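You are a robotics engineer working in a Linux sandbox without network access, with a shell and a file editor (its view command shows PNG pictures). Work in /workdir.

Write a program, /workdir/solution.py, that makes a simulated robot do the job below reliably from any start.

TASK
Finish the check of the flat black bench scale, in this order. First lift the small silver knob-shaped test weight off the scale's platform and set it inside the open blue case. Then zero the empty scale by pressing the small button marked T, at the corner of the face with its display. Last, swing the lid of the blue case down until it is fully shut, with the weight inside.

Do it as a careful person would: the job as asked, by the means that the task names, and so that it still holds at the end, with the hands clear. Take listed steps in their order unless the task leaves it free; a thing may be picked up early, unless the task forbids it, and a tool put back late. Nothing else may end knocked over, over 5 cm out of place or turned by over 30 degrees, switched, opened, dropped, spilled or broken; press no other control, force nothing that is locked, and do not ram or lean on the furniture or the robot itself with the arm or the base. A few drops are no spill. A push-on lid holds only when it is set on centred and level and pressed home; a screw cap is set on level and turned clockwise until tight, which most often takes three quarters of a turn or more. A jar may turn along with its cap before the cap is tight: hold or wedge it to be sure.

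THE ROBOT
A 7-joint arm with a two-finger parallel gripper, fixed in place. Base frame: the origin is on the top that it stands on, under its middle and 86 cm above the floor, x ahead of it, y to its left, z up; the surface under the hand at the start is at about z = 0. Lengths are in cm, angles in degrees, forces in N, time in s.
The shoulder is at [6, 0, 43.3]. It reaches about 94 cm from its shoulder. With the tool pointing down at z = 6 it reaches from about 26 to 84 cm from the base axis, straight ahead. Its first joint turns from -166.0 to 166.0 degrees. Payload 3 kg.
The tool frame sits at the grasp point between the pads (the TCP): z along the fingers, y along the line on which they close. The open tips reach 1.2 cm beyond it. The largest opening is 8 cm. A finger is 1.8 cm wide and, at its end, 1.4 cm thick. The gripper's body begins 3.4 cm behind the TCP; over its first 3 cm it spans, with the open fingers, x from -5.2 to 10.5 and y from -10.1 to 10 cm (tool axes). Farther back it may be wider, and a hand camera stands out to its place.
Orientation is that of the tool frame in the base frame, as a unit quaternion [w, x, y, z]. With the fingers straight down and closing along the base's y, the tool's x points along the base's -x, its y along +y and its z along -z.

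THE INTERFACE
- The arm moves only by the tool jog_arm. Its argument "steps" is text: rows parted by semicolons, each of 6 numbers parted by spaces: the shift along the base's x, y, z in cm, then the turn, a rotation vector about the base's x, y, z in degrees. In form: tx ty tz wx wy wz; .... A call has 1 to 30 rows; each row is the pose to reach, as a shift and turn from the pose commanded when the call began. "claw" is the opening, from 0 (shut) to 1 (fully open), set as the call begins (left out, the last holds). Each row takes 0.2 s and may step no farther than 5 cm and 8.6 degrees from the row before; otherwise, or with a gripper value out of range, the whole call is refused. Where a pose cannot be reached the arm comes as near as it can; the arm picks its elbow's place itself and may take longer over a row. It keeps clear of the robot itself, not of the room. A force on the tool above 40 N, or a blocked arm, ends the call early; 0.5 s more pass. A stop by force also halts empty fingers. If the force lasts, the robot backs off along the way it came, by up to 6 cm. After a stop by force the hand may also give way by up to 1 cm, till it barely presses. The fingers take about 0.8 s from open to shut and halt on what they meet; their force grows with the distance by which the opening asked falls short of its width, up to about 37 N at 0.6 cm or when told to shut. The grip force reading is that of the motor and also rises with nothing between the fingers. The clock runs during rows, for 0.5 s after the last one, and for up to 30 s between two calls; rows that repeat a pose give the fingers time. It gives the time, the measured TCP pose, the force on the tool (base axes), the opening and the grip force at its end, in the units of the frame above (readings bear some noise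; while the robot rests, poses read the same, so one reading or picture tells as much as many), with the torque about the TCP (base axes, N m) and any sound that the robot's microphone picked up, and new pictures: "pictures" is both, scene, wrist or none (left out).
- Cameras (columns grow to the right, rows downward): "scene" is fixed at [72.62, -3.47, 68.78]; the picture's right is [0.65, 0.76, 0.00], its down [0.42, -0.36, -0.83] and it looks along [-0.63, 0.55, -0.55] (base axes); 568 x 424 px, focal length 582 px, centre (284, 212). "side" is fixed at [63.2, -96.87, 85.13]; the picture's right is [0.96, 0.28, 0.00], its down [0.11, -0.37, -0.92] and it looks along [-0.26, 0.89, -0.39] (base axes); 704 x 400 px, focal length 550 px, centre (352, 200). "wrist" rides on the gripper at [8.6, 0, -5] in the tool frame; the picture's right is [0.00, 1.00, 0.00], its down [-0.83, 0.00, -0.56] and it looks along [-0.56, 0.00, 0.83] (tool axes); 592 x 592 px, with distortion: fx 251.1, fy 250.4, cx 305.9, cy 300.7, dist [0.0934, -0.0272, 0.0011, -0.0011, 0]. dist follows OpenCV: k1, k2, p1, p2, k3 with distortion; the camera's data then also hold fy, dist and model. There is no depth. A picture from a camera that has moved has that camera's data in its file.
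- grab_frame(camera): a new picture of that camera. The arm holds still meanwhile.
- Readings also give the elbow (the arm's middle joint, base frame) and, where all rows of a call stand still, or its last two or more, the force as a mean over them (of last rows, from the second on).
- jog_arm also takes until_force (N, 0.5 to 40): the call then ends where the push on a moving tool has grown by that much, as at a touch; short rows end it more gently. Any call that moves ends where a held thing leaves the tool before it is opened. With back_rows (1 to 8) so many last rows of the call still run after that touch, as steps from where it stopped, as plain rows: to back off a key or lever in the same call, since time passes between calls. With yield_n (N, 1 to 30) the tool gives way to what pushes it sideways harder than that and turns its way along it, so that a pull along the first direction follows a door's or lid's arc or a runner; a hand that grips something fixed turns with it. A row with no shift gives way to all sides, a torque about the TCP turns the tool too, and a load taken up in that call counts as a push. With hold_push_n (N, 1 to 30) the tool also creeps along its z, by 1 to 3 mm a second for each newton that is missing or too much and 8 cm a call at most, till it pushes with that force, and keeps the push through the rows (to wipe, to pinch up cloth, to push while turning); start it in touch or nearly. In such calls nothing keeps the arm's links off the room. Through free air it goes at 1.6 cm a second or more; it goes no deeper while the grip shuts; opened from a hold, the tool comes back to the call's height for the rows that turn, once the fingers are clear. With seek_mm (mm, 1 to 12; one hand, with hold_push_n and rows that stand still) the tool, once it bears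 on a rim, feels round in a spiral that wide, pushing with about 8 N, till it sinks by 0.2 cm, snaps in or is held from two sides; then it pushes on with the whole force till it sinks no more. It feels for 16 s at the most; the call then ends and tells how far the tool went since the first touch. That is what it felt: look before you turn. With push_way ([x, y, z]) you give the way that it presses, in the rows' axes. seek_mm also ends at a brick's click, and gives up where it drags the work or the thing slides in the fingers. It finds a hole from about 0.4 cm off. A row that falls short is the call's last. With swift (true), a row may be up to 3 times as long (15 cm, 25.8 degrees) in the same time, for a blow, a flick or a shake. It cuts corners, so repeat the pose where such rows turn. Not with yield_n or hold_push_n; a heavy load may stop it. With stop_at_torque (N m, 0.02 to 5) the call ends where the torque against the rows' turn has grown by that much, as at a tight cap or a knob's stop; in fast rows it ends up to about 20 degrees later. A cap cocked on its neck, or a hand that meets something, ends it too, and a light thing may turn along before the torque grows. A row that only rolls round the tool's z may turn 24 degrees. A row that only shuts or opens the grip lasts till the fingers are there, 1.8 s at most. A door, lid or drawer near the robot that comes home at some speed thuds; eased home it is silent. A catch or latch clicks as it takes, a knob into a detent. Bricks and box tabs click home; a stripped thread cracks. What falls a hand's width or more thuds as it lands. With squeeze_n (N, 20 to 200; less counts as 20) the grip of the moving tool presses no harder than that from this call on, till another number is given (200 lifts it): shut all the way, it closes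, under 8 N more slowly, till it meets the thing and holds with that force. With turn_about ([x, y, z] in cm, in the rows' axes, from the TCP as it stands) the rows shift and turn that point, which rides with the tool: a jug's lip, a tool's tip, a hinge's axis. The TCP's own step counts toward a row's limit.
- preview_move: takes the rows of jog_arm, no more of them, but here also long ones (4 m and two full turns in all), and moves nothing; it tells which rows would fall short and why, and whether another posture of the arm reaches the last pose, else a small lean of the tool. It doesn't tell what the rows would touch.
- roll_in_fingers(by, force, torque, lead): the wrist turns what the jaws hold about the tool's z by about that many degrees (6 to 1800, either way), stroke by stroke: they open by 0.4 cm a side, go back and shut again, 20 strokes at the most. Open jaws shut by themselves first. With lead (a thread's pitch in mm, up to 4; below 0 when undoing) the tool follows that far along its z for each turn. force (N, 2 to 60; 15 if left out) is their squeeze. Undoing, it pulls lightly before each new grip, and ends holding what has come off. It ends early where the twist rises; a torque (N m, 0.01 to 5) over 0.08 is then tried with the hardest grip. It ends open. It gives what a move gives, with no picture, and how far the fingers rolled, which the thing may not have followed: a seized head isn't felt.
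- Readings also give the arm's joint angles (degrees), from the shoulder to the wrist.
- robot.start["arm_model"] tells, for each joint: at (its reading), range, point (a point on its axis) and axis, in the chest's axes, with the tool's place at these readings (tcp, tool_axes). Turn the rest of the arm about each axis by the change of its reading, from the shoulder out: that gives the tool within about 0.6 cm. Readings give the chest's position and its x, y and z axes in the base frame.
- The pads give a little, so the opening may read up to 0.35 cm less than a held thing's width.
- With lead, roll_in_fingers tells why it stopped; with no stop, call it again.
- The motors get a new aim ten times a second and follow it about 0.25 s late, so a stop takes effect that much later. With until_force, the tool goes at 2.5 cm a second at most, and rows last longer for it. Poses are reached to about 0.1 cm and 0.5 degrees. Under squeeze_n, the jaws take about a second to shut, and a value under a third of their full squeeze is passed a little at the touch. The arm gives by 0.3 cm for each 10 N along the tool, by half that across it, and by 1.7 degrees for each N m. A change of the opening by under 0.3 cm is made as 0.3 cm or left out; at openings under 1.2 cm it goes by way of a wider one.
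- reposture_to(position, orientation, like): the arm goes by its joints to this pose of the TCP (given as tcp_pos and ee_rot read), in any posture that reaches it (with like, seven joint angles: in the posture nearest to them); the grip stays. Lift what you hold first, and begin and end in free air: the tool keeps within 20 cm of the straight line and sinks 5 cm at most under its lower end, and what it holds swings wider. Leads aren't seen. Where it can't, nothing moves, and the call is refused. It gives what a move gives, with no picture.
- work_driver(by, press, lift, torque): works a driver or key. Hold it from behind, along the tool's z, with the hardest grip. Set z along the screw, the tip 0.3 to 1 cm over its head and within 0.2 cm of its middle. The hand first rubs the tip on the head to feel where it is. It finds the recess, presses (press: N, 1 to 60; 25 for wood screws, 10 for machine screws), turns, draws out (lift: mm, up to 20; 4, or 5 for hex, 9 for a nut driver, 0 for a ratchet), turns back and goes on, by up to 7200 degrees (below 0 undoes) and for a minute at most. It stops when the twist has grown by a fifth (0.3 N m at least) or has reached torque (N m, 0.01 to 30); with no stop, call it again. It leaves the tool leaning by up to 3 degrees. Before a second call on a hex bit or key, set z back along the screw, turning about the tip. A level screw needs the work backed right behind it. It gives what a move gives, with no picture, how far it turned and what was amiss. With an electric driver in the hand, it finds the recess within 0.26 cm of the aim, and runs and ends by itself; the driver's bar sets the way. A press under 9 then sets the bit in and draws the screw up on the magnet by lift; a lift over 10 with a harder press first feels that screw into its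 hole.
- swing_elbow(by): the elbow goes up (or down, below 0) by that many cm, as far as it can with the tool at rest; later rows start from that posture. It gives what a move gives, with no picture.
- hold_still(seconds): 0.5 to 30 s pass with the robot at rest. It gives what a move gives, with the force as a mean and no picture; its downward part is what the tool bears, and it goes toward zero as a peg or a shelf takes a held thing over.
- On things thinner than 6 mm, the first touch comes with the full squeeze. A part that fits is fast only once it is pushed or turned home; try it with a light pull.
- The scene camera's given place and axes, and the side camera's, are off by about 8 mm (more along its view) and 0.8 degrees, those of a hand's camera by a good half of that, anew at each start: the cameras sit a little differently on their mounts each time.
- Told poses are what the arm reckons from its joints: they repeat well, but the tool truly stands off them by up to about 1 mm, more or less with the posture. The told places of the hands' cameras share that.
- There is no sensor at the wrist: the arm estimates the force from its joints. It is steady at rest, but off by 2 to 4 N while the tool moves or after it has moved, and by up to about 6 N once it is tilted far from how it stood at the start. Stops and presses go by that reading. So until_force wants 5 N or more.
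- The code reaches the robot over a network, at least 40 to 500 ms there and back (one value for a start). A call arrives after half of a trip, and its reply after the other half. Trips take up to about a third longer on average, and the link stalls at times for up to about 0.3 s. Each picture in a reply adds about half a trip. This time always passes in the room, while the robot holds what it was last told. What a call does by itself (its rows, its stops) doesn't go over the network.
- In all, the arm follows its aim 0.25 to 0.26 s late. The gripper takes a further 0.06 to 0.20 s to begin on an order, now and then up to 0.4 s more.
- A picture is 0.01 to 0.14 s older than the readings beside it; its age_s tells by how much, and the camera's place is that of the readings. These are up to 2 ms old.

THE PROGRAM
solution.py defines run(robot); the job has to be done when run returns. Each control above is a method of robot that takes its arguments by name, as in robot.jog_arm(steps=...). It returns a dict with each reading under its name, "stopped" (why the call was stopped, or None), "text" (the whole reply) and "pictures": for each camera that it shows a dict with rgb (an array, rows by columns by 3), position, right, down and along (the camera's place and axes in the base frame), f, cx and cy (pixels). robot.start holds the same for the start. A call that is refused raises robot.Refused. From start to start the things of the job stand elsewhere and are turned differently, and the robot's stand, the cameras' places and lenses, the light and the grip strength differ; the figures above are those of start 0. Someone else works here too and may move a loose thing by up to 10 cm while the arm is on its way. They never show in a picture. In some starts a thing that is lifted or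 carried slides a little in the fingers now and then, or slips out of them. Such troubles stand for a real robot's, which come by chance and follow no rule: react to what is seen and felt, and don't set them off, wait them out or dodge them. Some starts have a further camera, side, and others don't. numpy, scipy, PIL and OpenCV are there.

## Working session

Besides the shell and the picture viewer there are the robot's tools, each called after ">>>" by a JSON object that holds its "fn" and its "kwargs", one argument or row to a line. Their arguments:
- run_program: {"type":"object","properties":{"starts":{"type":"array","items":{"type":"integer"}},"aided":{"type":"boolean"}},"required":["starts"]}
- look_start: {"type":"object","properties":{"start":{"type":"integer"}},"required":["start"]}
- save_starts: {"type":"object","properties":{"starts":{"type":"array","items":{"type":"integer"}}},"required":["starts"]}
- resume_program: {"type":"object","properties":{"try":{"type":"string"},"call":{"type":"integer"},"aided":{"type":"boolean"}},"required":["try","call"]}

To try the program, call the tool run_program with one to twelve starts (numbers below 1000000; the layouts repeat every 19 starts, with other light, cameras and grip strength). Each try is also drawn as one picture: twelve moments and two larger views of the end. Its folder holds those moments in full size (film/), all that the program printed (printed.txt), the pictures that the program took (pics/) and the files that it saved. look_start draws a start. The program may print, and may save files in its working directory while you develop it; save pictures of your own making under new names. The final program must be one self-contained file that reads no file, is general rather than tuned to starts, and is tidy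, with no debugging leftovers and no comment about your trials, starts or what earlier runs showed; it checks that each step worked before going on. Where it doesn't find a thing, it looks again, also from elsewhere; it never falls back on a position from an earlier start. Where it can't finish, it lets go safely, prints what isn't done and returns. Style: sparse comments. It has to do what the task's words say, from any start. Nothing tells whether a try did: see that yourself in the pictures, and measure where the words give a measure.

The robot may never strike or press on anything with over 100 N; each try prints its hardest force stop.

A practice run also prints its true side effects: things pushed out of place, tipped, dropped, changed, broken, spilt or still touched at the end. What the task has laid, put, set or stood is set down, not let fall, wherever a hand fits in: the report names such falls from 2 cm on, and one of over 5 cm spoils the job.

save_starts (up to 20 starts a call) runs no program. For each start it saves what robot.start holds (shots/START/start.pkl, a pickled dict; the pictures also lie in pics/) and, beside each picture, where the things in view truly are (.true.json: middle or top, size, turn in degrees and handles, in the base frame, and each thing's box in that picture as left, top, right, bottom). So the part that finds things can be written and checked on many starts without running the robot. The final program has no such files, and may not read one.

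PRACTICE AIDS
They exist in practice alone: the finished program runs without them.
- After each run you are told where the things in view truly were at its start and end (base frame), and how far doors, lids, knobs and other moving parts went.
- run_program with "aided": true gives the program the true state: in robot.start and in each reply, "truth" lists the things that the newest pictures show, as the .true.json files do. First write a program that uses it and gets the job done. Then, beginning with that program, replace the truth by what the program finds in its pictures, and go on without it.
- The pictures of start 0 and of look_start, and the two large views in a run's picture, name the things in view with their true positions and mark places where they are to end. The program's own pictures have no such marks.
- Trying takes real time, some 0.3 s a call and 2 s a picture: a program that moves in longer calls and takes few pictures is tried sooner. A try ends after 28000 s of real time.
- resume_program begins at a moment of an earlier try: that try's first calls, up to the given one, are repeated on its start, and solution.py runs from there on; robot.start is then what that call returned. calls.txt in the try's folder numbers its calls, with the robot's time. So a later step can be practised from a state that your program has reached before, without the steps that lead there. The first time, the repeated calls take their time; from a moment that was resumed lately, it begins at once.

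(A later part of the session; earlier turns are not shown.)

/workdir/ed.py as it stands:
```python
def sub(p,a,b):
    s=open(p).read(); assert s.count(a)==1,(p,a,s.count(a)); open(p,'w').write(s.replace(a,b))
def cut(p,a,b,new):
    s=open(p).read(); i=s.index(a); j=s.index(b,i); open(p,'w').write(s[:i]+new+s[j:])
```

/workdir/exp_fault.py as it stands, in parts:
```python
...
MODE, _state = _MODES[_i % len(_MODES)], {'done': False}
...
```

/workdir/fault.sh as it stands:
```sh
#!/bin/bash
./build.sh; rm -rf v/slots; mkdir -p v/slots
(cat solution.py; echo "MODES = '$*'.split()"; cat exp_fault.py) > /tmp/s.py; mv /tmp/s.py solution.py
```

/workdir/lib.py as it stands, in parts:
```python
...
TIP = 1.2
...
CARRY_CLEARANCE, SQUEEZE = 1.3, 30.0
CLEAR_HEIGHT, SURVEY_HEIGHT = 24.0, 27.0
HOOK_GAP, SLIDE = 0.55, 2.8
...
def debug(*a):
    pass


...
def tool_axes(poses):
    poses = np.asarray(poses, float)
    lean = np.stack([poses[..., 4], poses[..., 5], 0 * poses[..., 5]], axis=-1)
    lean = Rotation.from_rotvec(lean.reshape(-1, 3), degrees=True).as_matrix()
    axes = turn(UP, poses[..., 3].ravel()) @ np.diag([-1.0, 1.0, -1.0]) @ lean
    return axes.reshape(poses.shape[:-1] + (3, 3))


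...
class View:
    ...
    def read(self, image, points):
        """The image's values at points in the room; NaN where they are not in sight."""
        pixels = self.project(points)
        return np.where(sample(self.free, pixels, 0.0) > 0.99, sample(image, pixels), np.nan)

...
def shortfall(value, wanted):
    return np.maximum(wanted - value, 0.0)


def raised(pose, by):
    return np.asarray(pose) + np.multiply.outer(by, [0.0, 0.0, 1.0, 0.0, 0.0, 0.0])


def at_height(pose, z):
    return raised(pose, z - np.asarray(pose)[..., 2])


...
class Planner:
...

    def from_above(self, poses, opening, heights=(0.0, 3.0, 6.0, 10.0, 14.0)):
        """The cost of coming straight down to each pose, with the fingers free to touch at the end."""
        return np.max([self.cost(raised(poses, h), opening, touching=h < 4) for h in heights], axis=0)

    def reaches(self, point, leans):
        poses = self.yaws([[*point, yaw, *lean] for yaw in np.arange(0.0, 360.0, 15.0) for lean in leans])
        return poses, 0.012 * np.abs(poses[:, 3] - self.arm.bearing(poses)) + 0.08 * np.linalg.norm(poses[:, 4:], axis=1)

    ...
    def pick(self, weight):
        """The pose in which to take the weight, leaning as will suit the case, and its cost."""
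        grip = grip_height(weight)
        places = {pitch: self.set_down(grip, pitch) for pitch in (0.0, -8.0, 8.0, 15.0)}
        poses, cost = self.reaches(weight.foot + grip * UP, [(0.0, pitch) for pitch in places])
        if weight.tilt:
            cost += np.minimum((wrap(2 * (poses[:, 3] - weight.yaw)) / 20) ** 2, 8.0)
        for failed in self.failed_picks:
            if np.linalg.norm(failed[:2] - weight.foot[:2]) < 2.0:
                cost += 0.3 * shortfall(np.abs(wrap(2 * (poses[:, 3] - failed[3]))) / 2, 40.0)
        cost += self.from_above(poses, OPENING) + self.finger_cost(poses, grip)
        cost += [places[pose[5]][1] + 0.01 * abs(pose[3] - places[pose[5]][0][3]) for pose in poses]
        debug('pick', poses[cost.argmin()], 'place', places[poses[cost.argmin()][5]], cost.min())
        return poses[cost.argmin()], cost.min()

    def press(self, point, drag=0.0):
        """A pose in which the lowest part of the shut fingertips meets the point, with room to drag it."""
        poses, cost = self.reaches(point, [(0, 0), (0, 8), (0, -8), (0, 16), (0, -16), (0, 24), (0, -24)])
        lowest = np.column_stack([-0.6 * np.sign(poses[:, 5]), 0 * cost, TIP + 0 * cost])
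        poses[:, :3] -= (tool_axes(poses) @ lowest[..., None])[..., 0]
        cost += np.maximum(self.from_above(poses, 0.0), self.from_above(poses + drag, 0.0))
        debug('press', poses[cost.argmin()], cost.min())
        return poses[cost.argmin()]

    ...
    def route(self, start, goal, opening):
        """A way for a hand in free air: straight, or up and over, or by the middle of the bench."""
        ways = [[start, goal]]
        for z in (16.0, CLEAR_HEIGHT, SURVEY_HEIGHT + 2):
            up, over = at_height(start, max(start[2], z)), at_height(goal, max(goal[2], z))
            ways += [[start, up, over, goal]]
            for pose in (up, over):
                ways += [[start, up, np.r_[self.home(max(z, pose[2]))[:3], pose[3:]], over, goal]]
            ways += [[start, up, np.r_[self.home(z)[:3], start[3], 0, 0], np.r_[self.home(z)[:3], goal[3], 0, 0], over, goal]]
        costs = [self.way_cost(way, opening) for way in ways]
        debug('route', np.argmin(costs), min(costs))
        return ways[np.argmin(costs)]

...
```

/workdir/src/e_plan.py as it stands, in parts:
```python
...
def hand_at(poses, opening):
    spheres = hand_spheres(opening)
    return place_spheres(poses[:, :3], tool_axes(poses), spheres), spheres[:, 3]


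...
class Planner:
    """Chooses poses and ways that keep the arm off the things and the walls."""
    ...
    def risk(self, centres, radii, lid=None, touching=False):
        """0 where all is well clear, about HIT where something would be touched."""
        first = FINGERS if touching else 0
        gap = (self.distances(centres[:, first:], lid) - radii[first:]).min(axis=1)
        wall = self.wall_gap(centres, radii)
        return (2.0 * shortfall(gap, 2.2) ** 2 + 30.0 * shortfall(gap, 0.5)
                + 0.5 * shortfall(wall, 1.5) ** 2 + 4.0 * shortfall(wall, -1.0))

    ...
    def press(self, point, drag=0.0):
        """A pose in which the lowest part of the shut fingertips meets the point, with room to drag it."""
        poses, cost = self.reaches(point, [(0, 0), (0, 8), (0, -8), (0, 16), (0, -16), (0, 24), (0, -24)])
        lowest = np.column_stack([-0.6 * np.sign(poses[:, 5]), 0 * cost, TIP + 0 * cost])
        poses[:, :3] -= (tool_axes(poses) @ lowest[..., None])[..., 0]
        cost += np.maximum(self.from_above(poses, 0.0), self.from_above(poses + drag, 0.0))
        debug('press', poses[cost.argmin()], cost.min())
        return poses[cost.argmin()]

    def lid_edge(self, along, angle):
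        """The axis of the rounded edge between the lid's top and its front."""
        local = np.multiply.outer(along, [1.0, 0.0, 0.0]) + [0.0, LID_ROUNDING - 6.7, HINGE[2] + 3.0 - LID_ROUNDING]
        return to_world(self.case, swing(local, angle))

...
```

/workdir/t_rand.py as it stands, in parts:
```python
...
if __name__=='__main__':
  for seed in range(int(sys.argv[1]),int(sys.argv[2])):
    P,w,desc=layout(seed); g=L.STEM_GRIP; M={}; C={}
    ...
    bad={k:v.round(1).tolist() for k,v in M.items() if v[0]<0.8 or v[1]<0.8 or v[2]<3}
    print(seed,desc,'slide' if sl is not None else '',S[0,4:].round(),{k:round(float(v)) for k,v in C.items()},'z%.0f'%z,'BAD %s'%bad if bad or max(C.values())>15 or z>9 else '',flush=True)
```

```bash
cd /workdir && cp -r src src_v2 && python3 - <<'EOF'
from ed import *
p='src/e_plan.py'
cut(p,'    def from_above','    def reaches','''    def from_above(self, poses, opening):
        """The cost of coming down to each pose, at last straight, with the fingers free to touch at the end."""
        near = [self.cost(raised(poses, height), opening, touching=height < 4) for height in (0.0, 3.0, HOVER)]
        far = [np.maximum(*(self.cost(lift(raised(poses, HOVER), by), opening) for by in (4.0, 8.0)))
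               for lift in (raised, drawn_back)]
        return np.max(near + [np.minimum(*far)], axis=0)

''')
cut(p,'''        poses, cost = self.reaches(point, [(0, 0), (0, 8)''','''        poses[:, :3] -= (tool_axes''','''        leans = list(itertools.product((-30, -15, 0, 15, 30), (-34, -24, -16, -8, 0, 8, 16, 24, 34)))
        poses, cost = self.reaches(point, leans)
        lowest = np.column_stack([-0.6 * np.sign(poses[:, 5]), np.sign(poses[:, 4]), TIP + 0 * cost])
        cost += 0.1 * np.abs(poses[:, 4])
''')
sub(p,'for pitch in (0.0, -8.0, 8.0, 15.0)}','for pitch in (0.0, -8.0, 8.0, -16.0, 16.0, -25.0, 25.0)}')
sub(p,'''        for z in (16.0, CLEAR_HEIGHT, SURVEY_HEIGHT + 2):
            up, over = at_height(start, max(start[2], z)), at_height(goal, max(goal[2], z))
''','''        for z, lift in itertools.product((16.0, CLEAR_HEIGHT, SURVEY_HEIGHT + 2), (raised, drawn_back)):
            up, over = (lift(pose, shortfall(pose[2], z)) for pose in (start, goal))
''')
sub('src/a_base.py','CLEAR_HEIGHT, SURVEY_HEIGHT = 24.0, 27.0','HOVER, CLEAR_HEIGHT, SURVEY_HEIGHT = 6.0, 24.0, 27.0')
sub('t_rand.py',"S[0,4:].round(),","S[0,4:].round(),'pick',pick[5],'press',pr[4:],")
EOF
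./build.sh; export OMP_NUM_THREADS=1 OPENBLAS_NUM_THREADS=1; python3 - <<'EOF'
import lib as L, numpy as np
for r,p in ((15,0),(0,16),(-15,-16)):
    print(r,p,(L.tool_axes([0,0,0,30,r,p]).T@-L.UP).round(2))
EOF
grep -h BAD v/r1.txt | cut -d' ' -f1 | tr '\n' ' ' > v/b1; grep -h BAD v/r2.txt | cut -d' ' -f1 | tr '\n' ' ' > v/b2
sed -i 's/for seed in range(int(sys.argv\[1\]),int(sys.argv\[2\])):/for seed in map(int,sys.argv[1:]):/' t_rand.py
(timeout 550 python3 t_rand.py $(cat v/b1) > v/r3.txt 2>&1 &); time timeout 550 python3 t_rand.py $(cat v/b2) > v/r4.txt 2>&1; sleep 20; cat v/r3.txt v/r4.txt | cut -c1-220
```

```text
15 0 [0.   0.26 0.97]
0 16 [-0.28  0.    0.96]
-15 -16 [ 0.27 -0.26  0.93]
3 [ 23.6 -14.6  84.4  -5.4  -0.1]  [ 0. -0.] pick 16.0 press [ 0. -8.] {'pick': 5, 'sweep': 0} z8 BAD {'r1': [0.5, 3.1, 1.3], 'press': [0.5, 19.7, 9.7]}
9 [21.9  0.5 99.9  3.   8.2]  [ 0. -0.] pick -8.0 press [  0. -34.] {'pick': 10, 'sweep': 0} z24 BAD {'r0': [0.8, 7.4, 7.0], 'pick': [0.7, 9.0, 6.8], 'carry': [0.7, 5.4, 6.6]}
19 [23.2 -6.1 40.8  3.   3.5]  [ 0. -0.] pick -8.0 press [  0. -34.] {'pick': 4, 'sweep': 0} z8 BAD {'carry': [0.6, 8.0, 8.6]}
22 [ 21.2 -17.   55.1  -0.6   9.3]  [ 0. -0.] pick -8.0 press [ 15. -16.] {'pick': 3, 'sweep': 0} z8 BAD {'r1': [0.3, 7.1, 3.3], 'press': [0.3, 13.9, 2.0]}
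23 [ 21.2 -12.6  78.   -0.4   0.3]  [ 0. -0.] pick -8.0 press [ 15. -24.] {'pick': 4, 'sweep': 0} z8 BAD {'r1': [-0.1, 5.2, 3.3], 'press': [-0.1, 14.0, 3.6]}
26 [ 21.5 -17.7  76.6   4.4   2.4]  [ 0. -0.] pick -8.0 press [ 15. -16.] {'pick': 3, 'sweep': 0} z8 BAD {'r1': [0.4, 4.8, -99.0], 'press': [0.5, 5.5, 1.3]}
29 [ 23.8  -2.3 -84.5  -5.2  -5.9] slide [ 14. -31.] pick 16.0 press [0. 0.] {'pick': 6, 'sweep': 5} z8 
30 [ 23.1 -16.9  33.3   4.    7.4]  [ 0. -0.] pick -8.0 press [ 15. -16.] {'pick': 3, 'sweep': 0} z8 BAD {'r1': [0.8, 6.9, 18.1], 'press': [0.8, 16.5, 20.2]}
41 [ 26.  -15.7 117.7   4.9  -0.7]  [ 0. -0.] pick 8.0 press [ 0. -8.] {'pick': 4, 'sweep': 1} z8 BAD {'carry': [0.7, 5.4, 27.0]}
44 [ 23.   11.9 153.6   3.   -5.9]  [  6. -10.] pick -8.0 press [0. 0.] {'pick': 4, 'sweep': 1} z8 BAD {'carry': [0.4, 1.1, 10.2]}
45 [ 24.    6.  112.2   0.1   6. ]  [ 0. -0.] pick 8.0 press [0. 0.] {'pick': 4, 'sweep': 0} z24 BAD {}
48 [24.6 -2.5 70.   2.1  7.4]  [ 0. -0.] pick 8.0 press [  0. -34.] {'pick': 3, 'sweep': 0} z8 
54 [ 23.9 -17.3  27.9  -5.8   0.9]  [ 0. -0.] pick -8.0 press [ 15. -16.] {'pick': 3, 'sweep': 0} z8 
58 [ 22.1 -15.3   9.6   6.    2.2]  [ 0. -0.] pick -8.0 press [  0. -16.] {'pick': 3, 'sweep': 0} z8 BAD {'r1': [-0.9, 8.7, 10.3]}
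68 [26.7  2.9 45.4  6.7  4.7]  [ 0. -0.] pick -8.0 press [0. 0.] {'pick': 8, 'sweep': 0} z8 BAD {'r0': [0.6, 14.8, 22.4], 'pick': [0.6, 14.8, 26.1]}
80 [ 19.7 -18.8  34.1   1.2  -2.7]  [ 0. -0.] pick 8.0 press [ 30. -16.] {'pick': 4, 'sweep': 0} z24 BAD {'r1': [0.2, 9.9, 11.4], 'press': [0.1, 15.6, 11.8]}
92 [ 19.8 -19.9  49.3  -6.4  -3.8]  [ 0. -0.] pick -8.0 press [  0. -16.] {'pick': 4, 'sweep': 0} z8 
104 [25.7 -6.  52.2  4.5 -5.2]  [ 0. -0.] pick -8.0 press [  0. -16.] {'pick': 6, 'sweep': 0} z8 BAD {'r1': [1.0, 5.5, -9.1]}
107 [23.6 -2.9 84.5 -0.1 -5. ]  [ 0. -0.] pick -8.0 press [ 15. -16.] {'pick': 4, 'sweep': 0} z8 BAD {'r1': [0.6, 6.3, 9.5], 'press': [0.8, 18.3, 4.0]}
113 [ 20.8 -15.1  39.8  -0.6   9.5]  [ 0. -0.] pick -8.0 press [ 30. -24.] {'pick': 3, 'sweep': 0} z8 BAD {'r1': [-0.0, 8.2, 11.9], 'press': [-0.4, 13.9, 8.5]}
114 [ 23.2  -2.5 141.3  -5.5  -3.7]  [ 0. -0.] pick -8.0 press [-30. -16.] {'pick': 4, 'sweep': 1} z8 BAD {'r1': [0.8, 7.2, -99.0]}
120 [ 20.  -11.5  55.4   1.1   2.6]  [ 0. -0.] pick -8.0 press [-15.  24.] {'pick': 4, 'sweep': 0} z8 BAD {'r1': [-0.0, 7.7, 20.2], 'press': [-1.9, 12.6, 29.8]}
211 [ 22.7 -12.9  51.4  -2.5   9.4]  [ 0. -0.] pick -8.0 press [ 15. -24.] {'pick': 3, 'sweep': 0} z8 BAD {'r1': [0.0, 6.0, 3.3], 'press': [0.0, 14.0, 3.6]}
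212 [ 22.   -3.6 103.1  -4.6  -4. ]  [ 0. -0.] pick -8.0 press [-15. -24.] {'pick': 3, 'sweep': 0} z8 BAD {'r1': [0.6, 5.6, 4.7], 'press': [0.6, 28.0, 5.7]}
213 [ 22.5  -9.9 138.1   5.9   0.4]  [  6. -10.] pick 0.0 press [-15.  24.] {'pick': 4, 'sweep': 1} z8 BAD {'press': [0.7, 14.0, 22.9]}
218 [24.6  7.2 49.4 -4.8 -2.1]  [ 0. -0.] pick -8.0 press [0. 0.] {'pick': 4, 'sweep': 0} z8 
220 [ 24.5  13.2 125.9  -4.8  -1.3]  [ 0. -0.] pick 16.0 press [0. 0.] {'pick': 6, 'sweep': 0} z24 BAD {}
224 [ 27.3 -10.6   4.6  -5.5  -4.7]  [ 0. -0.] pick 16.0 press [0. 0.] {'pick': 7, 'sweep': 0} z8 
238 [25.  -8.2 72.  -0.9  0.2]  [ 0. -0.] pick -8.0 press [  0. -16.] {'pick': 4, 'sweep': 0} z8 BAD {'r1': [0.9, 5.6, -9.1]}
241 [ 24.7   0.6 105.4   5.7   6.1]  [ 0. -0.] pick -16.0 press [0. 0.] {'pick': 13, 'sweep': 0} z24 BAD {'r0': [0.5, 8.6, 6.2], 'pick': [0.5, 11.1, 6.9], 'carry': [0.5, 6.0, 6.9]}
242 [22.6  1.7 73.5  4.6 -0.1]  [ 0. -0.] pick -16.0 press [  0. -34.] {'pick': 44, 'sweep': 0} z24 BAD {'r0': [-0.4, 15.2, 8.1], 'pick': [-0.4, 12.3, 8.6], 'carry': [-0.4, 8.2, 9.1]}
244 [23.3 -8.5 55.7 -3.5 -5.7]  [ 0. -0.] pick 16.0 press [30. -8.] {'pick': 6, 'sweep': 0} z8 BAD {'r1': [-0.7, 4.8, 7.3], 'press': [-0.7, 2.1, -99.0]}
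256 [ 25.9  -4.3 155.6   2.8  -5.7]  [-0. -0.] pick 0.0 press [0. 0.] {'pick': 3, 'sweep': 1} z8 BAD {'carry': [0.8, 4.7, 11.9]}
263 [ 20.5 -17.4  32.5  -2.5  -3.7]  [ 0. -0.] pick 16.0 press [ 30. -16.] {'pick': 6, 'sweep': 0} z8 BAD {'r1': [0.3, 10.1, 12.7], 'press': [-0.2, 12.1, 7.2]}
269 [ 23.3 -11.8 137.8  -5.3   7.3]  [-0. -0.] pick 8.0 press [-15.  16.] {'pick': 4, 'sweep': 1} z8 
274 [ 20.5 -15.2  70.2  -4.6   9.2]  [ 0. -0.] pick -8.0 press [ 30. -16.] {'pick': 3, 'sweep': 0} z8 BAD {'r1': [-0.1, 6.3, 14.5], 'press': [-0.2, 11.2, 9.2]}
276 [25.8 -7.8 68.5 -2.   7.7]  [ 0. -0.] pick -8.0 press [  0. -16.] {'pick': 4, 'sweep': 0} z8 BAD {'r1': [1.1, 6.2, -9.1]}
278 [ 25.8  12.5 145.9   4.3  -1.8]  [ 0. -0.] pick 8.0 press [0. 0.] {'pick': 3, 'sweep': 1} z24 BAD {}
286 [ 22.8 -11.2  93.   -5.    3.3]  [ 0. -0.] pick -8.0 press [-30. -34.] {'pick': 3, 'sweep': 0} z8 BAD {'r1': [0.5, 4.7, 19.0], 'press': [0.5, 25.0, 31.2]}
292 [ 25.5   4.9 124.4  -3.4  -2.2]  [ 0. -0.] pick 16.0 press [0. 0.] {'pick': 6, 'sweep': 0} z8 BAD {'carry': [1.2, 0.4, 13.1]}
304 [27.1 -7.  45.5 -4.   6.2]  [ 0. -0.] pick 8.0 press [0. 0.] {'pick': 4, 'sweep': 0} z24 BAD {}
323 [26.6 13.1 87.5 -5.3  4.9]  [ 0. -0.] pick 8.0 press [0. 0.] {'pick': 5, 'sweep': 0} z8 
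real	1m15.638s
user	1m13.438s
sys	0m1.299s
```

```bash
cd /workdir && python3 - <<'EOF'
from ed import *
p='src/e_plan.py'
cut(p,'''        cost += 0.1 * np.abs(poses[:, 4])''','''    def lid_edge''','''        poses[:, :3] -= (tool_axes(poses) @ lowest[..., None])[..., 0]
        cost += 0.1 * np.abs(poses[:, 4])
        some = np.argsort(cost + self.risk(*hand_at(poses, 0.0), touching=True))[:300]
        cost = cost[some] + np.maximum(self.from_above(poses[some], 0.0), self.from_above(poses[some] + drag, 0.0))
        debug('press', poses[some[cost.argmin()]], cost.min())
        return poses[some[cost.argmin()]]

''')
s=open('exp_fault.py').read()
s+='''

_reaches = Planner.reaches
def reaches(self, point, leans):
    if MODE.startswith('lean') and len(leans) > 20 and point[2] < 4:
        leans = [tuple(map(float, MODE.split(',')[1:]))]
    if MODE.startswith('pitch') and len(leans) < 20:
        leans = [(0.0, float(MODE.split(',')[1]))]
    return _reaches(self, point, leans)
Planner.reaches = reaches
'''
open('exp_fault.py','w').write(s)
EOF
./fault.sh lean,15,-16 lean,30,-16 lean,0,-34 lean,-30,0 pitch,16 pitch,-16 pitch,25 pitch,-25 miss_lid moved_case drop_edge drop_edge; sed -n '/def press(self, point/,/def lid_edge/p' src/e_plan.py
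```

```text
    def press(self, point, drag=0.0):
        """A pose in which the lowest part of the shut fingertips meets the point, with room to drag it."""
        leans = list(itertools.product((-30, -15, 0, 15, 30), (-34, -24, -16, -8, 0, 8, 16, 24, 34)))
        poses, cost = self.reaches(point, leans)
        lowest = np.column_stack([-0.6 * np.sign(poses[:, 5]), np.sign(poses[:, 4]), TIP + 0 * cost])
        poses[:, :3] -= (tool_axes(poses) @ lowest[..., None])[..., 0]
        cost += 0.1 * np.abs(poses[:, 4])
        some = np.argsort(cost + self.risk(*hand_at(poses, 0.0), touching=True))[:300]
        cost = cost[some] + np.maximum(self.from_above(poses[some], 0.0), self.from_above(poses[some] + drag, 0.0))
        debug('press', poses[some[cost.argmin()]], cost.min())
        return poses[some[cost.argmin()]]

    def lid_edge(self, along, angle):
```

>>> {"fn": "run_program", "kwargs": {
  "starts": [95,97,98,99,103,104,105,107,109,110,112,113],
  "aided": true
}}

```text
start 95: the program ran to its end; ended at 155 s after 67 calls; force stops 0; side effects: none; picture: runs/019_start95/film.png
truly, at the start (base frame, cm): cabinet knob middle [7.8, 45.7, 3.2], turned 87.0 degrees; lunch box top [33.4, 58.3, 0.4], turned 97.0 degrees; tint scale tare button middle [25.4, 38.0, 1.9], slid to -0.0 (shut 0.0, open 0.2); lunch box lid middle [22.3, 56.9, 11.0], turned to 105.0 degrees (shut 0.0, open 105.0); electrical tape roll middle [28.3, 28.3, 1.0], turned -135.0 degrees; lunch box middle [33.4, 58.3, 2.2], turned 97.0 degrees; tint scale middle [15.4, 40.2, 0.9], turned 45.0 degrees
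truly, at the end (base frame, cm): tint scale tare button middle [25.4, 38.0, 1.9], slid to -0.0 (shut 0.0, open 0.2); lunch box lid middle [33.7, 58.4, 6.7], turned to -0.0 degrees (shut 0.0, open 105.0); tint scale middle [15.4, 40.2, 0.9], turned 45.0 degrees; lunch box middle [33.4, 58.3, 2.2], turned 97.0 degrees; electrical tape roll middle [28.3, 28.3, 1.0], turned -135.0 degrees
truly, parts that move: tint scale tare button slides from 0 (shut) to 2 (open) mm: -0 at the start, -0 to 1.6 on the way, -0 at the end; lunch box lid turns from 0 (shut) to 105 (open) degrees: 105 at the start, -0 to 105 on the way, -0 at the end
mode moved_case

start 97: the program ran to its end; ended at 199 s after 87 calls; force stops 0; side effects: none; picture: runs/019_start97/film.png
truly, at the start (base frame, cm): cabinet knob middle [19.8, 31.4, 3.2], turned -51.0 degrees; lunch box top [39.5, 47.9, 0.4], turned 47.0 degrees; tint scale tare button middle [25.4, 30.9, 1.9], slid to -0.0 (shut 0.0, open 0.2); lunch box lid middle [31.4, 55.6, 11.0], turned to 105.0 degrees (shut 0.0, open 105.0); electrical tape roll middle [28.3, 21.2, 1.0], turned -135.0 degrees
truly, at the end (base frame, cm): tint scale tare button middle [25.4, 30.9, 1.9], slid to -0.0 (shut 0.0, open 0.2); lunch box lid middle [39.7, 47.7, 6.7], turned to -0.0 degrees (shut 0.0, open 105.0); tint scale middle [15.4, 33.1, 0.9], turned 45.0 degrees; lunch box middle [39.5, 47.9, 2.2], turned 47.0 degrees; electrical tape roll middle [28.3, 21.2, 1.0], turned -135.0 degrees
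truly, parts that move: tint scale tare button slides from 0 (shut) to 2 (open) mm: -0 at the start, -0 to 1.5 on the way, -0 at the end; lunch box lid turns from 0 (shut) to 105 (open) degrees: 105 at the start, -0 to 105 on the way, -0 at the end
mode drop_edge

start 98: the program ran to its end; ended at 199 s after 90 calls; force stops 0; side effects: none; picture: runs/019_start98/film.png
truly, at the start (base frame, cm): cabinet knob middle [22.2, 40.3, 3.2], turned -44.0 degrees; lunch box top [37.7, 55.1, 0.4], turned 115.0 degrees; tint scale tare button middle [25.4, 38.0, 1.9], slid to -0.0 (shut 0.0, open 0.2); lunch box lid middle [27.6, 50.3, 11.0], turned to 105.0 degrees (shut 0.0, open 105.0); tint scale middle [15.4, 40.2, 0.9], turned 45.0 degrees
truly, at the end (base frame, cm): cabinet knob middle [29.3, 32.8, 1.2], turned 170.0 degrees; lunch box top [37.7, 55.1, 0.4], turned 115.0 degrees; tint scale tare button middle [25.4, 38.0, 1.9], slid to -0.0 (shut 0.0, open 0.2); lunch box lid middle [27.6, 50.3, 11.0], turned to 105.0 degrees (shut 0.0, open 105.0); tint scale middle [15.4, 40.2, 0.9], turned 45.0 degrees; lunch box middle [37.7, 55.1, 2.2], turned 115.0 degrees; electrical tape roll middle [28.3, 28.3, 1.0], turned -135.0 degrees
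truly, parts that move: tint scale tare button slides from 0 (shut) to 2 (open) mm: -0 at the start, -0 to -0 on the way, -0 at the end; lunch box lid turns from 0 (shut) to 105 (open) degrees: 105 at the start, 105 to 105 on the way, 105 at the end
mode drop_edge
Not done (the weight was not seen): set the weight in the case, zero the scale, shut the lid

start 99: the program ran to its end; ended at 130 s after 58 calls; force stops 0; side effects: none; picture: runs/019_start99/film.png
truly, at the start (base frame, cm): cabinet knob middle [20.4, 44.9, 3.2], turned 10.0 degrees; lunch box top [28.4, 62.9, 0.4], turned -107.0 degrees; tint scale tare button middle [25.4, 38.0, 1.9], slid to -0.0 (shut 0.0, open 0.2); lunch box lid middle [39.1, 59.7, 11.0], turned to 105.0 degrees (shut 0.0, open 105.0); electrical tape roll middle [28.3, 28.3, 1.0], turned -135.0 degrees; tint scale middle [15.4, 40.2, 0.9], turned 45.0 degrees; lunch box middle [28.4, 62.9, 2.2], turned -107.0 degrees
truly, at the end (base frame, cm): tint scale tare button middle [25.4, 38.0, 1.9], slid to -0.0 (shut 0.0, open 0.2); lunch box lid middle [28.1, 63.0, 6.7], turned to -0.0 degrees (shut 0.0, open 105.0); tint scale middle [15.4, 40.2, 0.9], turned 45.0 degrees; lunch box middle [28.4, 63.0, 2.2], turned -107.0 degrees; electrical tape roll middle [28.3, 28.3, 1.0], turned -135.0 degrees
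truly, parts that move: tint scale tare button slides from 0 (shut) to 2 (open) mm: -0 at the start, -0 to 1.6 on the way, -0 at the end; lunch box lid turns from 0 (shut) to 105 (open) degrees: 105 at the start, -0 to 105 on the way, -0 at the end
mode lean,15,-16

start 103: the program ran to its end; ended at 126 s after 58 calls; force stops 0; side effects: none; picture: runs/019_start103/film.png
truly, at the start (base frame, cm): cabinet knob middle [25.8, 35.1, 3.2], turned 149.0 degrees; lunch box top [34.2, 54.7, 0.4], turned 6.0 degrees; tint scale tare button middle [28.9, 34.5, 1.9], slid to -0.0 (shut 0.0, open 0.2); lunch box lid middle [33.0, 65.9, 11.0], turned to 105.0 degrees (shut 0.0, open 105.0); tint scale middle [19.0, 36.7, 0.9], turned 45.0 degrees; lunch box middle [34.2, 54.7, 2.2], turned 6.0 degrees
truly, at the end (base frame, cm): tint scale tare button middle [28.9, 34.5, 1.9], slid to -0.0 (shut 0.0, open 0.2); lunch box lid middle [34.3, 54.5, 6.7], turned to -0.0 degrees (shut 0.0, open 105.0); tint scale middle [19.0, 36.7, 0.9], turned 45.0 degrees; lunch box middle [34.2, 54.8, 2.2], turned 6.0 degrees; electrical tape roll middle [31.8, 24.8, 1.0], turned -135.0 degrees
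truly, parts that move: tint scale tare button slides from 0 (shut) to 2 (open) mm: -0 at the start, -0 to 1.6 on the way, -0 at the end; lunch box lid turns from 0 (shut) to 105 (open) degrees: 105 at the start, -0 to 105 on the way, -0 at the end
mode pitch,16

start 104: the program ran to its end; ended at 173 s after 68 calls; force stops 0; side effects: none; picture: runs/019_start104/film.png
truly, at the start (base frame, cm): cabinet knob middle [8.6, 37.3, 3.2], turned -66.0 degrees; lunch box top [43.7, 48.4, 0.4], turned -40.0 degrees; tint scale tare button middle [25.4, 38.0, 1.9], slid to -0.0 (shut 0.0, open 0.2); lunch box lid middle [50.8, 57.0, 11.0], turned to 105.0 degrees (shut 0.0, open 105.0); electrical tape roll middle [28.3, 28.3, 1.0], turned -135.0 degrees; lunch box middle [43.7, 48.4, 2.2], turned -40.0 degrees
truly, at the end (base frame, cm): tint scale tare button middle [25.4, 38.0, 1.9], slid to -0.0 (shut 0.0, open 0.2); lunch box lid middle [43.1, 47.8, 6.7], turned to -0.0 degrees (shut 0.0, open 105.0); tint scale middle [15.4, 40.2, 0.9], turned 45.0 degrees; electrical tape roll middle [28.3, 28.3, 1.0], turned -135.0 degrees; lunch box middle [43.3, 48.0, 2.2], turned -38.0 degrees
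truly, parts that move: tint scale tare button slides from 0 (shut) to 2 (open) mm: -0 at the start, -0 to 1.9 on the way, -0 at the end; lunch box lid turns from 0 (shut) to 105 (open) degrees: 105 at the start, -0 to 105 on the way, -0 at the end
mode lean,-30,0

start 105: the program ran to its end; ended at 127 s after 58 calls; force stops 0; side effects: none; picture: runs/019_start105/film.png
truly, at the start (base frame, cm): cabinet knob middle [16.7, 44.6, 3.2], turned -9.0 degrees; lunch box top [37.5, 47.5, 0.4], turned -66.0 degrees; tint scale tare button middle [28.9, 34.5, 1.9], slid to -0.0 (shut 0.0, open 0.2); lunch box lid middle [47.8, 52.0, 11.0], turned to 105.0 degrees (shut 0.0, open 105.0); tint scale middle [19.0, 36.7, 0.9], turned 45.0 degrees; lunch box middle [37.5, 47.5, 2.2], turned -66.0 degrees
truly, at the end (base frame, cm): tint scale tare button middle [28.9, 34.5, 1.9], slid to -0.0 (shut 0.0, open 0.2); lunch box lid middle [37.2, 47.4, 6.7], turned to -0.0 degrees (shut 0.0, open 105.0); tint scale middle [19.0, 36.7, 0.9], turned 45.0 degrees; lunch box middle [37.5, 47.5, 2.2], turned -67.0 degrees; electrical tape roll middle [31.8, 24.8, 1.0], turned -135.0 degrees
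truly, parts that move: tint scale tare button slides from 0 (shut) to 2 (open) mm: -0 at the start, -0 to 1.6 on the way, -0 at the end; lunch box lid turns from 0 (shut) to 105 (open) degrees: 105 at the start, -0 to 105 on the way, -0 at the end
mode pitch,-16

start 107: the program ran to its end; ended at 131 s after 59 calls; force stops 0; side effects: none; picture: runs/019_start107/film.png
truly, at the start (base frame, cm): cabinet knob middle [20.9, 39.1, 3.2], turned -146.0 degrees; lunch box top [26.7, 61.8, 0.4], turned -108.0 degrees; tint scale tare button middle [25.4, 38.0, 1.9], slid to -0.0 (shut 0.0, open 0.2); lunch box lid middle [37.3, 58.3, 11.0], turned to 105.0 degrees (shut 0.0, open 105.0); tint scale middle [15.4, 40.2, 0.9], turned 45.0 degrees
truly, at the end (base frame, cm): tint scale tare button middle [25.4, 38.0, 1.9], slid to -0.0 (shut 0.0, open 0.2); lunch box lid middle [26.5, 61.9, 6.7], turned to -0.0 degrees (shut 0.0, open 105.0); tint scale middle [15.4, 40.2, 0.9], turned 45.0 degrees; lunch box middle [26.7, 61.8, 2.2], turned -108.0 degrees; electrical tape roll middle [28.3, 28.3, 1.0], turned -135.0 degrees
truly, parts that move: tint scale tare button slides from 0 (shut) to 2 (open) mm: -0 at the start, -0 to 1.7 on the way, -0 at the end; lunch box lid turns from 0 (shut) to 105 (open) degrees: 105 at the start, -0 to 105 on the way, -0 at the end
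mode lean,30,-16

start 109: the program ran to its end; ended at 181 s after 74 calls; force stops 0; side effects: none; picture: runs/019_start109/film.png
truly, at the start (base frame, cm): cabinet knob middle [21.1, 40.9, 3.2], turned 40.0 degrees; lunch box top [31.9, 62.2, 0.4], turned 116.0 degrees; tint scale tare button middle [25.4, 38.0, 1.9], slid to -0.0 (shut 0.0, open 0.2); lunch box lid middle [21.9, 57.2, 11.0], turned to 105.0 degrees (shut 0.0, open 105.0); tint scale middle [15.4, 40.2, 0.9], turned 45.0 degrees; lunch box middle [31.9, 62.2, 2.2], turned 116.0 degrees; electrical tape roll middle [28.3, 28.3, 1.0], turned -135.0 degrees
truly, at the end (base frame, cm): tint scale tare button middle [25.4, 38.0, 1.9], slid to -0.0 (shut 0.0, open 0.2); lunch box lid middle [32.2, 62.3, 6.7], turned to -0.0 degrees (shut 0.0, open 105.0); tint scale middle [15.4, 40.2, 0.9], turned 45.0 degrees; lunch box middle [31.9, 62.2, 2.2], turned 116.0 degrees; electrical tape roll middle [28.3, 28.3, 1.0], turned -135.0 degrees
truly, parts that move: tint scale tare button slides from 0 (shut) to 2 (open) mm: -0 at the start, -0 to 1.5 on the way, -0 at the end; lunch box lid turns from 0 (shut) to 105 (open) degrees: 105 at the start, -0 to 105 on the way, -0 at the end
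mode miss_lid

start 110: the program ran to its end; ended at 151 s after 59 calls; force stops 0; side effects: none; picture: runs/019_start110/film.png
truly, at the start (base frame, cm): cabinet knob middle [19.5, 37.8, 3.2], turned -131.0 degrees; lunch box top [39.9, 52.6, 0.4], turned 26.0 degrees; tint scale tare button middle [25.4, 38.0, 1.9], slid to -0.0 (shut 0.0, open 0.2); lunch box lid middle [35.0, 62.7, 11.0], turned to 105.0 degrees (shut 0.0, open 105.0); lunch box middle [39.9, 52.6, 2.2], turned 26.0 degrees; electrical tape roll middle [28.3, 28.3, 1.0], turned -135.0 degrees; tint scale middle [15.4, 40.2, 0.9], turned 45.0 degrees
truly, at the end (base frame, cm): tint scale tare button middle [25.4, 38.0, 1.9], slid to -0.0 (shut 0.0, open 0.2); lunch box lid middle [40.0, 52.4, 6.7], turned to -0.0 degrees (shut 0.0, open 105.0); tint scale middle [15.4, 40.2, 0.9], turned 45.0 degrees; lunch box middle [39.9, 52.6, 2.2], turned 26.0 degrees; electrical tape roll middle [28.3, 28.3, 1.0], turned -135.0 degrees
truly, parts that move: tint scale tare button slides from 0 (shut) to 2 (open) mm: -0 at the start, -0 to 1.6 on the way, -0 at the end; lunch box lid turns from 0 (shut) to 105 (open) degrees: 105 at the start, -0 to 105 on the way, -0 at the end
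mode pitch,-25

start 112: the program ran to its end; ended at 132 s after 59 calls; force stops 0; side effects: none; picture: runs/019_start112/film.png
truly, at the start (base frame, cm): cabinet knob middle [20.9, 29.9, 3.2], turned 172.0 degrees; lunch box top [47.9, 42.5, 0.4], turned 23.0 degrees; tint scale tare button middle [28.9, 34.5, 1.9], slid to -0.0 (shut 0.0, open 0.2); lunch box lid middle [43.5, 52.8, 11.0], turned to 105.0 degrees (shut 0.0, open 105.0); tint scale middle [19.0, 36.7, 0.9], turned 45.0 degrees
truly, at the end (base frame, cm): tint scale tare button middle [28.9, 34.5, 1.9], slid to -0.0 (shut 0.0, open 0.2); lunch box lid middle [48.0, 42.3, 6.7], turned to -0.0 degrees (shut 0.0, open 105.0); tint scale middle [19.0, 36.7, 0.9], turned 45.0 degrees; electrical tape roll middle [31.8, 24.8, 1.0], turned -135.0 degrees; lunch box middle [47.9, 42.5, 2.2], turned 23.0 degrees
truly, parts that move: tint scale tare button slides from 0 (shut) to 2 (open) mm: -0 at the start, -0 to 1.6 on the way, -0 at the end; lunch box lid turns from 0 (shut) to 105 (open) degrees: 105 at the start, -0 to 105 on the way, -0 at the end
mode lean,0,-34

start 113: the program ran to its end; ended at 177 s after 65 calls; force stops 0; side effects: none; picture: runs/019_start113/film.png
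truly, at the start (base frame, cm): cabinet knob middle [18.5, 35.6, 3.2], turned 147.0 degrees; lunch box top [24.5, 60.7, 0.4], turned 152.0 degrees; tint scale tare button middle [25.4, 30.9, 1.9], slid to -0.0 (shut 0.0, open 0.2); lunch box lid middle [19.3, 50.9, 11.0], turned to 105.0 degrees (shut 0.0, open 105.0); electrical tape roll middle [28.3, 21.2, 1.0], turned -135.0 degrees
truly, at the end (base frame, cm): tint scale tare button middle [25.4, 30.9, 1.9], slid to -0.0 (shut 0.0, open 0.2); lunch box lid middle [24.7, 61.0, 6.7], turned to -0.0 degrees (shut 0.0, open 105.0); tint scale middle [15.4, 33.1, 0.9], turned 45.0 degrees; lunch box middle [24.5, 60.8, 2.2], turned 152.0 degrees; electrical tape roll middle [28.3, 21.2, 1.0], turned -135.0 degrees
truly, parts that move: tint scale tare button slides from 0 (shut) to 2 (open) mm: -0 at the start, -0 to 1.6 on the way, -0 at the end; lunch box lid turns from 0 (shut) to 105 (open) degrees: 105 at the start, -0 to 105 on the way, -0 at the end
mode pitch,25
```

```bash
cd /workdir && python3 rep.py runs/019_* | grep -v "^   case" | sed 's/id {[^}]*} | //g' | cut -c1-260; grep "^weight" runs/019_start98/debug.txt | cut -c1-150; ls runs/019_start98/pics | grep wrist.png | head -20 | tr '\n' ' '
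```

```text
== runs/019_start103
HOOK mode pitch,16 | width 1.32 | set down 1.30 0.05 | 
   !!  #33 jog_arm 76.80 9 until_force=8.0 [28.81, 34.59, 3.12] 0.00 F [-0.4, -0.5, 0.9] [ 55  39  -1 144 -10  -2   5] stopped in row 9: the force on the tool changed by as much as was asked; the commanded pos heard: click stopped in row 9: the force on the to
 | pressed -0.18 1 | pressed 0.00 2 | cpu 31.84 t 125.20
   knob 25.8/35.1/3.2t0 25.8/35.2/3.2t0 25.9/35.2/4.4t0 37.4/53.6/4.4t1 37.4/53.7/3.1t0 37.4/53.7/1.8t0
== runs/019_start104
HOOK mode lean,-30,0 | width 1.30 | set down 1.30 0.10 | 
   !!  #34 jog_arm 92.70 9 until_force=8.0 [25.21, 38.26, 3.58] 0.00 F [-2.6, 1.6, 1.3] [ 15  49  35 138  20   9 -38] stopped in row 9: the force on the tool changed by as much as was asked; the commanded pos heard: click stopped in row 9: the force on the too
 | pressed -0.06 1 | slide [0.   0.04 0.15 0. | pressed -0.01 2 | cpu 31.04 t 171.50
   knob 8.6/37.3/3.2t0 8.7/37.3/3.2t0 8.7/37.2/4.4t0 8.7/37.2/4.3t0 26.6/42.8/4.4t0 43.4/48.0/4.3t1 43.4/48.1/4.4t0 43.4/48.1/4.3t0 43.5/48.2/3.1t0 43.6/48.1/1.8t0 43.6/48.2/1.8t0 41.8/45.9/1.8t0 41.7/45.7/1.8t0 41.7/45.7/1.8t0
   lunch box moved 2.8 3.1
== runs/019_start105
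HOOK mode pitch,-16 | width 1.30 | set down 1.30 0.00 | 
   !!  #33 jog_arm 77.10 9 until_force=8.0 [28.87, 34.61, 3.12] 0.00 F [0.4, -0.4, 3.7] [ 73  41  -6 138  61   4 -52] stopped in row 9: the force on the tool changed by as much as was asked; the commanded pos heard: click stopped in row 9: the force on the too
 | pressed -0.18 1 | pressed 0.00 2 | cpu 30.26 t 126.50
   knob 16.7/44.6/3.2t0 16.7/44.6/4.5t0 16.7/44.6/4.4t0 36.1/50.0/4.6t0 36.2/50.0/4.5t0 36.1/50.0/3.2t0 36.2/50.0/1.8t0 36.1/50.0/1.8t0
   lunch box moved 0.1
== runs/019_start107
HOOK mode lean,30,-16 | width 1.30 | set down 1.30 0.11 | 
   !!  #34 jog_arm 79.10 9 until_force=8.0 [25.53, 37.75, 3.87] 0.00 F [1.4, -0.7, 2.6] [106  49 -31 128   3  35  76] stopped in row 8: the force on the tool changed by as much as was asked; the commanded pos heard: click stopped in row 8: the force on the too
 | pressed 0.12 1 | pressed 0.09 2 | cpu 30.71 t 130.40
   knob 20.9/39.1/3.2t0 20.8/39.1/3.2t0 20.8/39.1/4.4t0 23.2/51.5/6.9t0 26.4/61.7/4.3t0 26.6/61.6/3.0t0 26.5/61.7/1.8t0
== runs/019_start109
HOOK mode miss_lid | width 1.31 | set down 1.31 0.05 | 
   !!  #35 jog_arm 92.90 9 until_force=8.0 [25.34, 38.13, 3.17] 0.00 F [0.0, -0.8, 1.8] [ 58  40   0 140 -28   0  25] stopped in row 9: the force on the tool changed by as much as was asked; the commanded pos heard: click stopped in row 9: the force on the too
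 | pressed -0.13 1 | HOOK missed | pressed 0.08 2 | cpu 33.54 t 180.80
   knob 21.1/40.9/3.2t0 21.3/40.9/3.2t0 21.2/40.9/4.4t0 21.2/40.8/4.4t0 21.2/40.9/4.4t0 35.2/45.7/4.5t0 33.4/59.3/4.3t0 33.4/59.3/3.0t0 33.5/59.4/1.8t0
== runs/019_start110
HOOK mode pitch,-25 | width 1.23 | set down 1.18 -0.02 | 
   !!  #34 jog_arm 91.10 9 until_force=8.0 [25.36, 38.28, 3.15] 0.00 F [0.4, -0.3, 3.2] [ 76  41  -4 137  50   3 -36] stopped in row 9: the force on the tool changed by as much as was asked; the commanded pos heard: click stopped in row 9: the force on the too
 | pressed -0.15 1 | pressed 0.03 2 | cpu 30.97 t 149.90
   knob 19.5/37.8/3.2t0 19.5/37.7/4.5t1 19.5/37.7/4.4t1 28.9/44.5/6.8t0 37.2/50.7/4.5t1 37.3/50.8/4.5t1 37.3/50.7/3.1t0 37.3/50.7/1.8t0
== runs/019_start112
HOOK mode lean,0,-34 | width 1.30 | set down 1.15 0.06 | 
   !!  #34 jog_arm 80.80 9 until_force=8.0 [28.84, 34.53, 3.4] 0.00 F [-1.4, 2.2, 2.9] [  0  60  33 148 -13 -26 -76] stopped in row 8: the force on the tool changed by as much as was asked; the commanded pos heard: click stopped in row 8: the force on the tool
 | pressed -0.03 1 | pressed -0.01 2 | cpu 30.74 t 131.20
   knob 20.9/29.9/3.2t0 21.0/29.9/3.2t0 21.0/29.8/4.4t0 35.6/33.2/4.9t0 47.8/42.3/4.4t1 47.8/42.4/3.2t1 47.8/42.4/1.8t0 47.8/42.3/1.8t0
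== runs/019_start113
HOOK mode pitch,25 | width 1.15 | set down 1.15 0.05 | 
   !!  #37 jog_arm 105.20 9 until_force=8.0 [25.36, 31.08, 3.17] 0.00 F [-0.1, 0.4, 2.3] [ 58  38  -3 151 -12 -10   8] stopped in row 9: the force on the tool changed by as much as was asked; the commanded pos heard: click stopped in row 9: the force on the to
 | pressed -0.13 1 | pressed 0.07 2 | cpu 30.89 t 175.80
   knob 18.5/35.6/3.2t0 18.5/35.7/3.2t0 18.4/35.7/4.5t0 19.1/41.6/22.9t16 21.4/51.3/22.8t14 24.0/59.6/7.0t0 24.0/59.6/3.1t0 24.0/59.6/1.8t0
== runs/019_start95
HOOK mode moved_case | HOOK belief shifted | width 1.16 | set down 1.16 0.02 | 
   !!  #39 jog_arm 95.60 9 until_force=8.0 [25.31, 38.09, 3.13] 0.00 F [-0.3, -2.7, 3.2] [ 58  40   0 140 -28   0  26] stopped in row 9: the force on the tool changed by as much as was asked; the commanded pos heard: click stopped in row 9: the force on the to
 | pressed -0.17 1 | pressed 0.01 2 | cpu 34.05 t 154.80
   knob 7.8/45.7/3.2t0 7.9/45.7/3.2t0 7.8/45.6/4.5t0 7.8/45.6/4.4t0 21.9/40.3/4.4t0 34.2/43.7/5.7t0 33.6/58.1/4.4t0 33.5/58.1/4.4t0 33.6/58.3/3.2t0 33.6/58.2/1.8t0 33.6/58.2/1.8t0
== runs/019_start97
HOOK mode drop_edge | width 1.30 | HOOK dropped | SURPRISE the weight did not arrive over the case | width 3.10 | set down 3.10 0.04 | 
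   !!  #62 jog_arm 143.40 9 until_force=8.0 [25.35, 31.05, 3.12] 0.00 F [1.0, 0.8, 2.5] [ 59  38  -5 151 -17  -9  12] stopped in row 9: the force on the tool changed by as much as was asked; the commanded pos heard: click stopped in row 9: the force on the too
 | pressed -0.18 1 | pressed -0.04 2 | cpu 39.00 t 198.20
   knob 19.8/31.4/3.2t0 20.0/31.4/3.2t0 19.9/31.4/4.4t0 25.3/35.6/4.4t0 27.0/39.9/1.2t115 26.9/39.9/1.2t115 27.0/39.8/4.3t115 37.2/46.3/4.2t115 37.1/46.3/4.2t115 37.2/46.4/3.0t115 37.2/46.3/1.6t115
== runs/019_start98
HOOK mode drop_edge | width 1.15 | HOOK dropped | SURPRISE the weight did not arrive over the case | SURPRISE the weight was not seen | SURPRISE the weight was not seen | cpu 56.44 t 198.80
   knob 22.2/40.3/3.2t0 22.2/40.3/3.2t0 22.2/40.3/4.4t1 26.9/35.6/4.4t1 29.3/32.8/1.2t115
== runs/019_start99
HOOK mode lean,15,-16 | width 1.16 | set down 1.16 -0.02 | 
   !!  #33 jog_arm 77.60 9 until_force=8.0 [25.95, 38.09, 3.54] 0.00 F [1.3, -0.5, -0.3] [104  51 -33 146 -13 -22  37] stopped in row 9: the force on the tool changed by as much as was asked; the commanded pos heard: click stopped in row 9: the force on the to
 | pressed -0.09 1 | pressed -0.05 2 | cpu 30.24 t 129.90
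   knob 20.4/44.9/3.2t0 20.4/44.8/3.2t0 20.4/44.9/4.4t0 20.4/44.9/4.5t0 28.2/62.9/4.4t1 28.2/62.8/3.2t1 28.3/62.9/1.8t0 28.3/62.9/1.8t0 28.2/62.9/1.8t0
weight (0.93, [22.1, 40.3, 1.8], 0.0, 0.0) (0.23, [5.6, 41.2, 1.8], 115.0, 160.0) (0.23, [15.3, 50.8, 1.8], 115.0, 220.0)
weight (0.68, [22.2, 40.4, 1.8], 0.0, 0.0) (0.23, [18.1, 28.3, 1.8], 115.0, 160.0) (0.18, [27.5, 30.0, 0.0], 115.0, 120.0)
weight (0.29, [28.8, 33.4, 0.0], 115.0, 320.0) (0.26, [44.7, 47.2, 0.4], 115.0, 300.0) (0.22, [26.8, 38.6, 1.8], 0.0, 0.0)
weight (0.26, [29.5, 32.5, 0.0], 115.0, 120.0) (0.15, [35.7, 44.8, 0.4], 115.0, 100.0) (0.13, [19.8, 27.0, 0.0], 115.0, 280.0)
weight (0.23, [28.8, 33.8, 0.0], 115.0, 300.0) (0.21, [26.8, 43.4, 0.0], 115.0, 300.0) (0.18, [18.0, 28.7, 1.8], 0.0, 0.0)
weight (0.28, [28.8, 33.3, 0.0], 115.0, 320.0) (0.25, [17.4, 28.7, 1.8], 0.0, 0.0) (0.21, [26.8, 38.6, 1.8], 0.0, 0.0)
weight (0.28, [29.5, 32.6, 0.0], 115.0, 120.0) (0.14, [19.0, 27.1, 0.0], 115.0, 60.0) (0.14, [33.6, 46.3, 0.0], 115.0, 100.0)
weight (0.24, [29.0, 33.3, 0.0], 115.0, 320.0) (0.21, [26.6, 43.6, 0.0], 115.0, 300.0) (0.19, [25.9, 31.4, 0.0], 115.0, 180.0)
weight (0.3, [28.8, 33.3, 0.0], 115.0, 320.0) (0.25, [24.2, 45.3, 0.0], 0.0, 0.0) (0.22, [43.4, 27.8, 0.0], 115.0, 340.0)
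weight (0.28, [29.7, 32.6, 0.0], 115.0, 160.0) (0.13, [19.8, 27.0, 0.0], 115.0, 80.0) (0.13, [34.6, 46.0, 0.0], 115.0, 200.0)
weight (0.31, [29.4, 32.6, 0.0], 115.0, 100.0) (0.2, [18.2, 28.9, 1.8], 0.0, 0.0) (0.14, [18.9, 27.3, 0.0], 115.0, 80.0)
weight (0.29, [28.7, 33.3, 0.0], 115.0, 320.0) (0.22, [26.5, 36.4, 1.8], 115.0, 40.0) (0.18, [27.9, 36.2, 0.0], 115.0, 0.0)
weight (0.28, [29.4, 32.7, 0.0], 115.0, 100.0) (0.16, [35.8, 44.6, 0.4], 115.0, 60.0) (0.14, [19.1, 27.1, 0.0], 115.0, 60.0)
weight (0.29, [29.7, 32.9, 0.0], 115.0, 140.0) (0.21, [26.8, 36.1, 1.8], 115.0, 60.0) (0.18, [18.2, 28.3, 1.8], 115.0, 180.0)
000_wrist.png 006_wrist.png 008_wrist.png 010_wrist.png 014_wrist.png 021_wrist.png 032_wrist.png 043_wrist.png 045_wrist.png 047_wrist.png 051_wrist.png 054_wrist.png 061_wrist.png 063_wrist.png 065_wrist.png 069_wrist.png 072_wrist.png 079_wrist.png 081_wrist.png 083_wrist.png 
```

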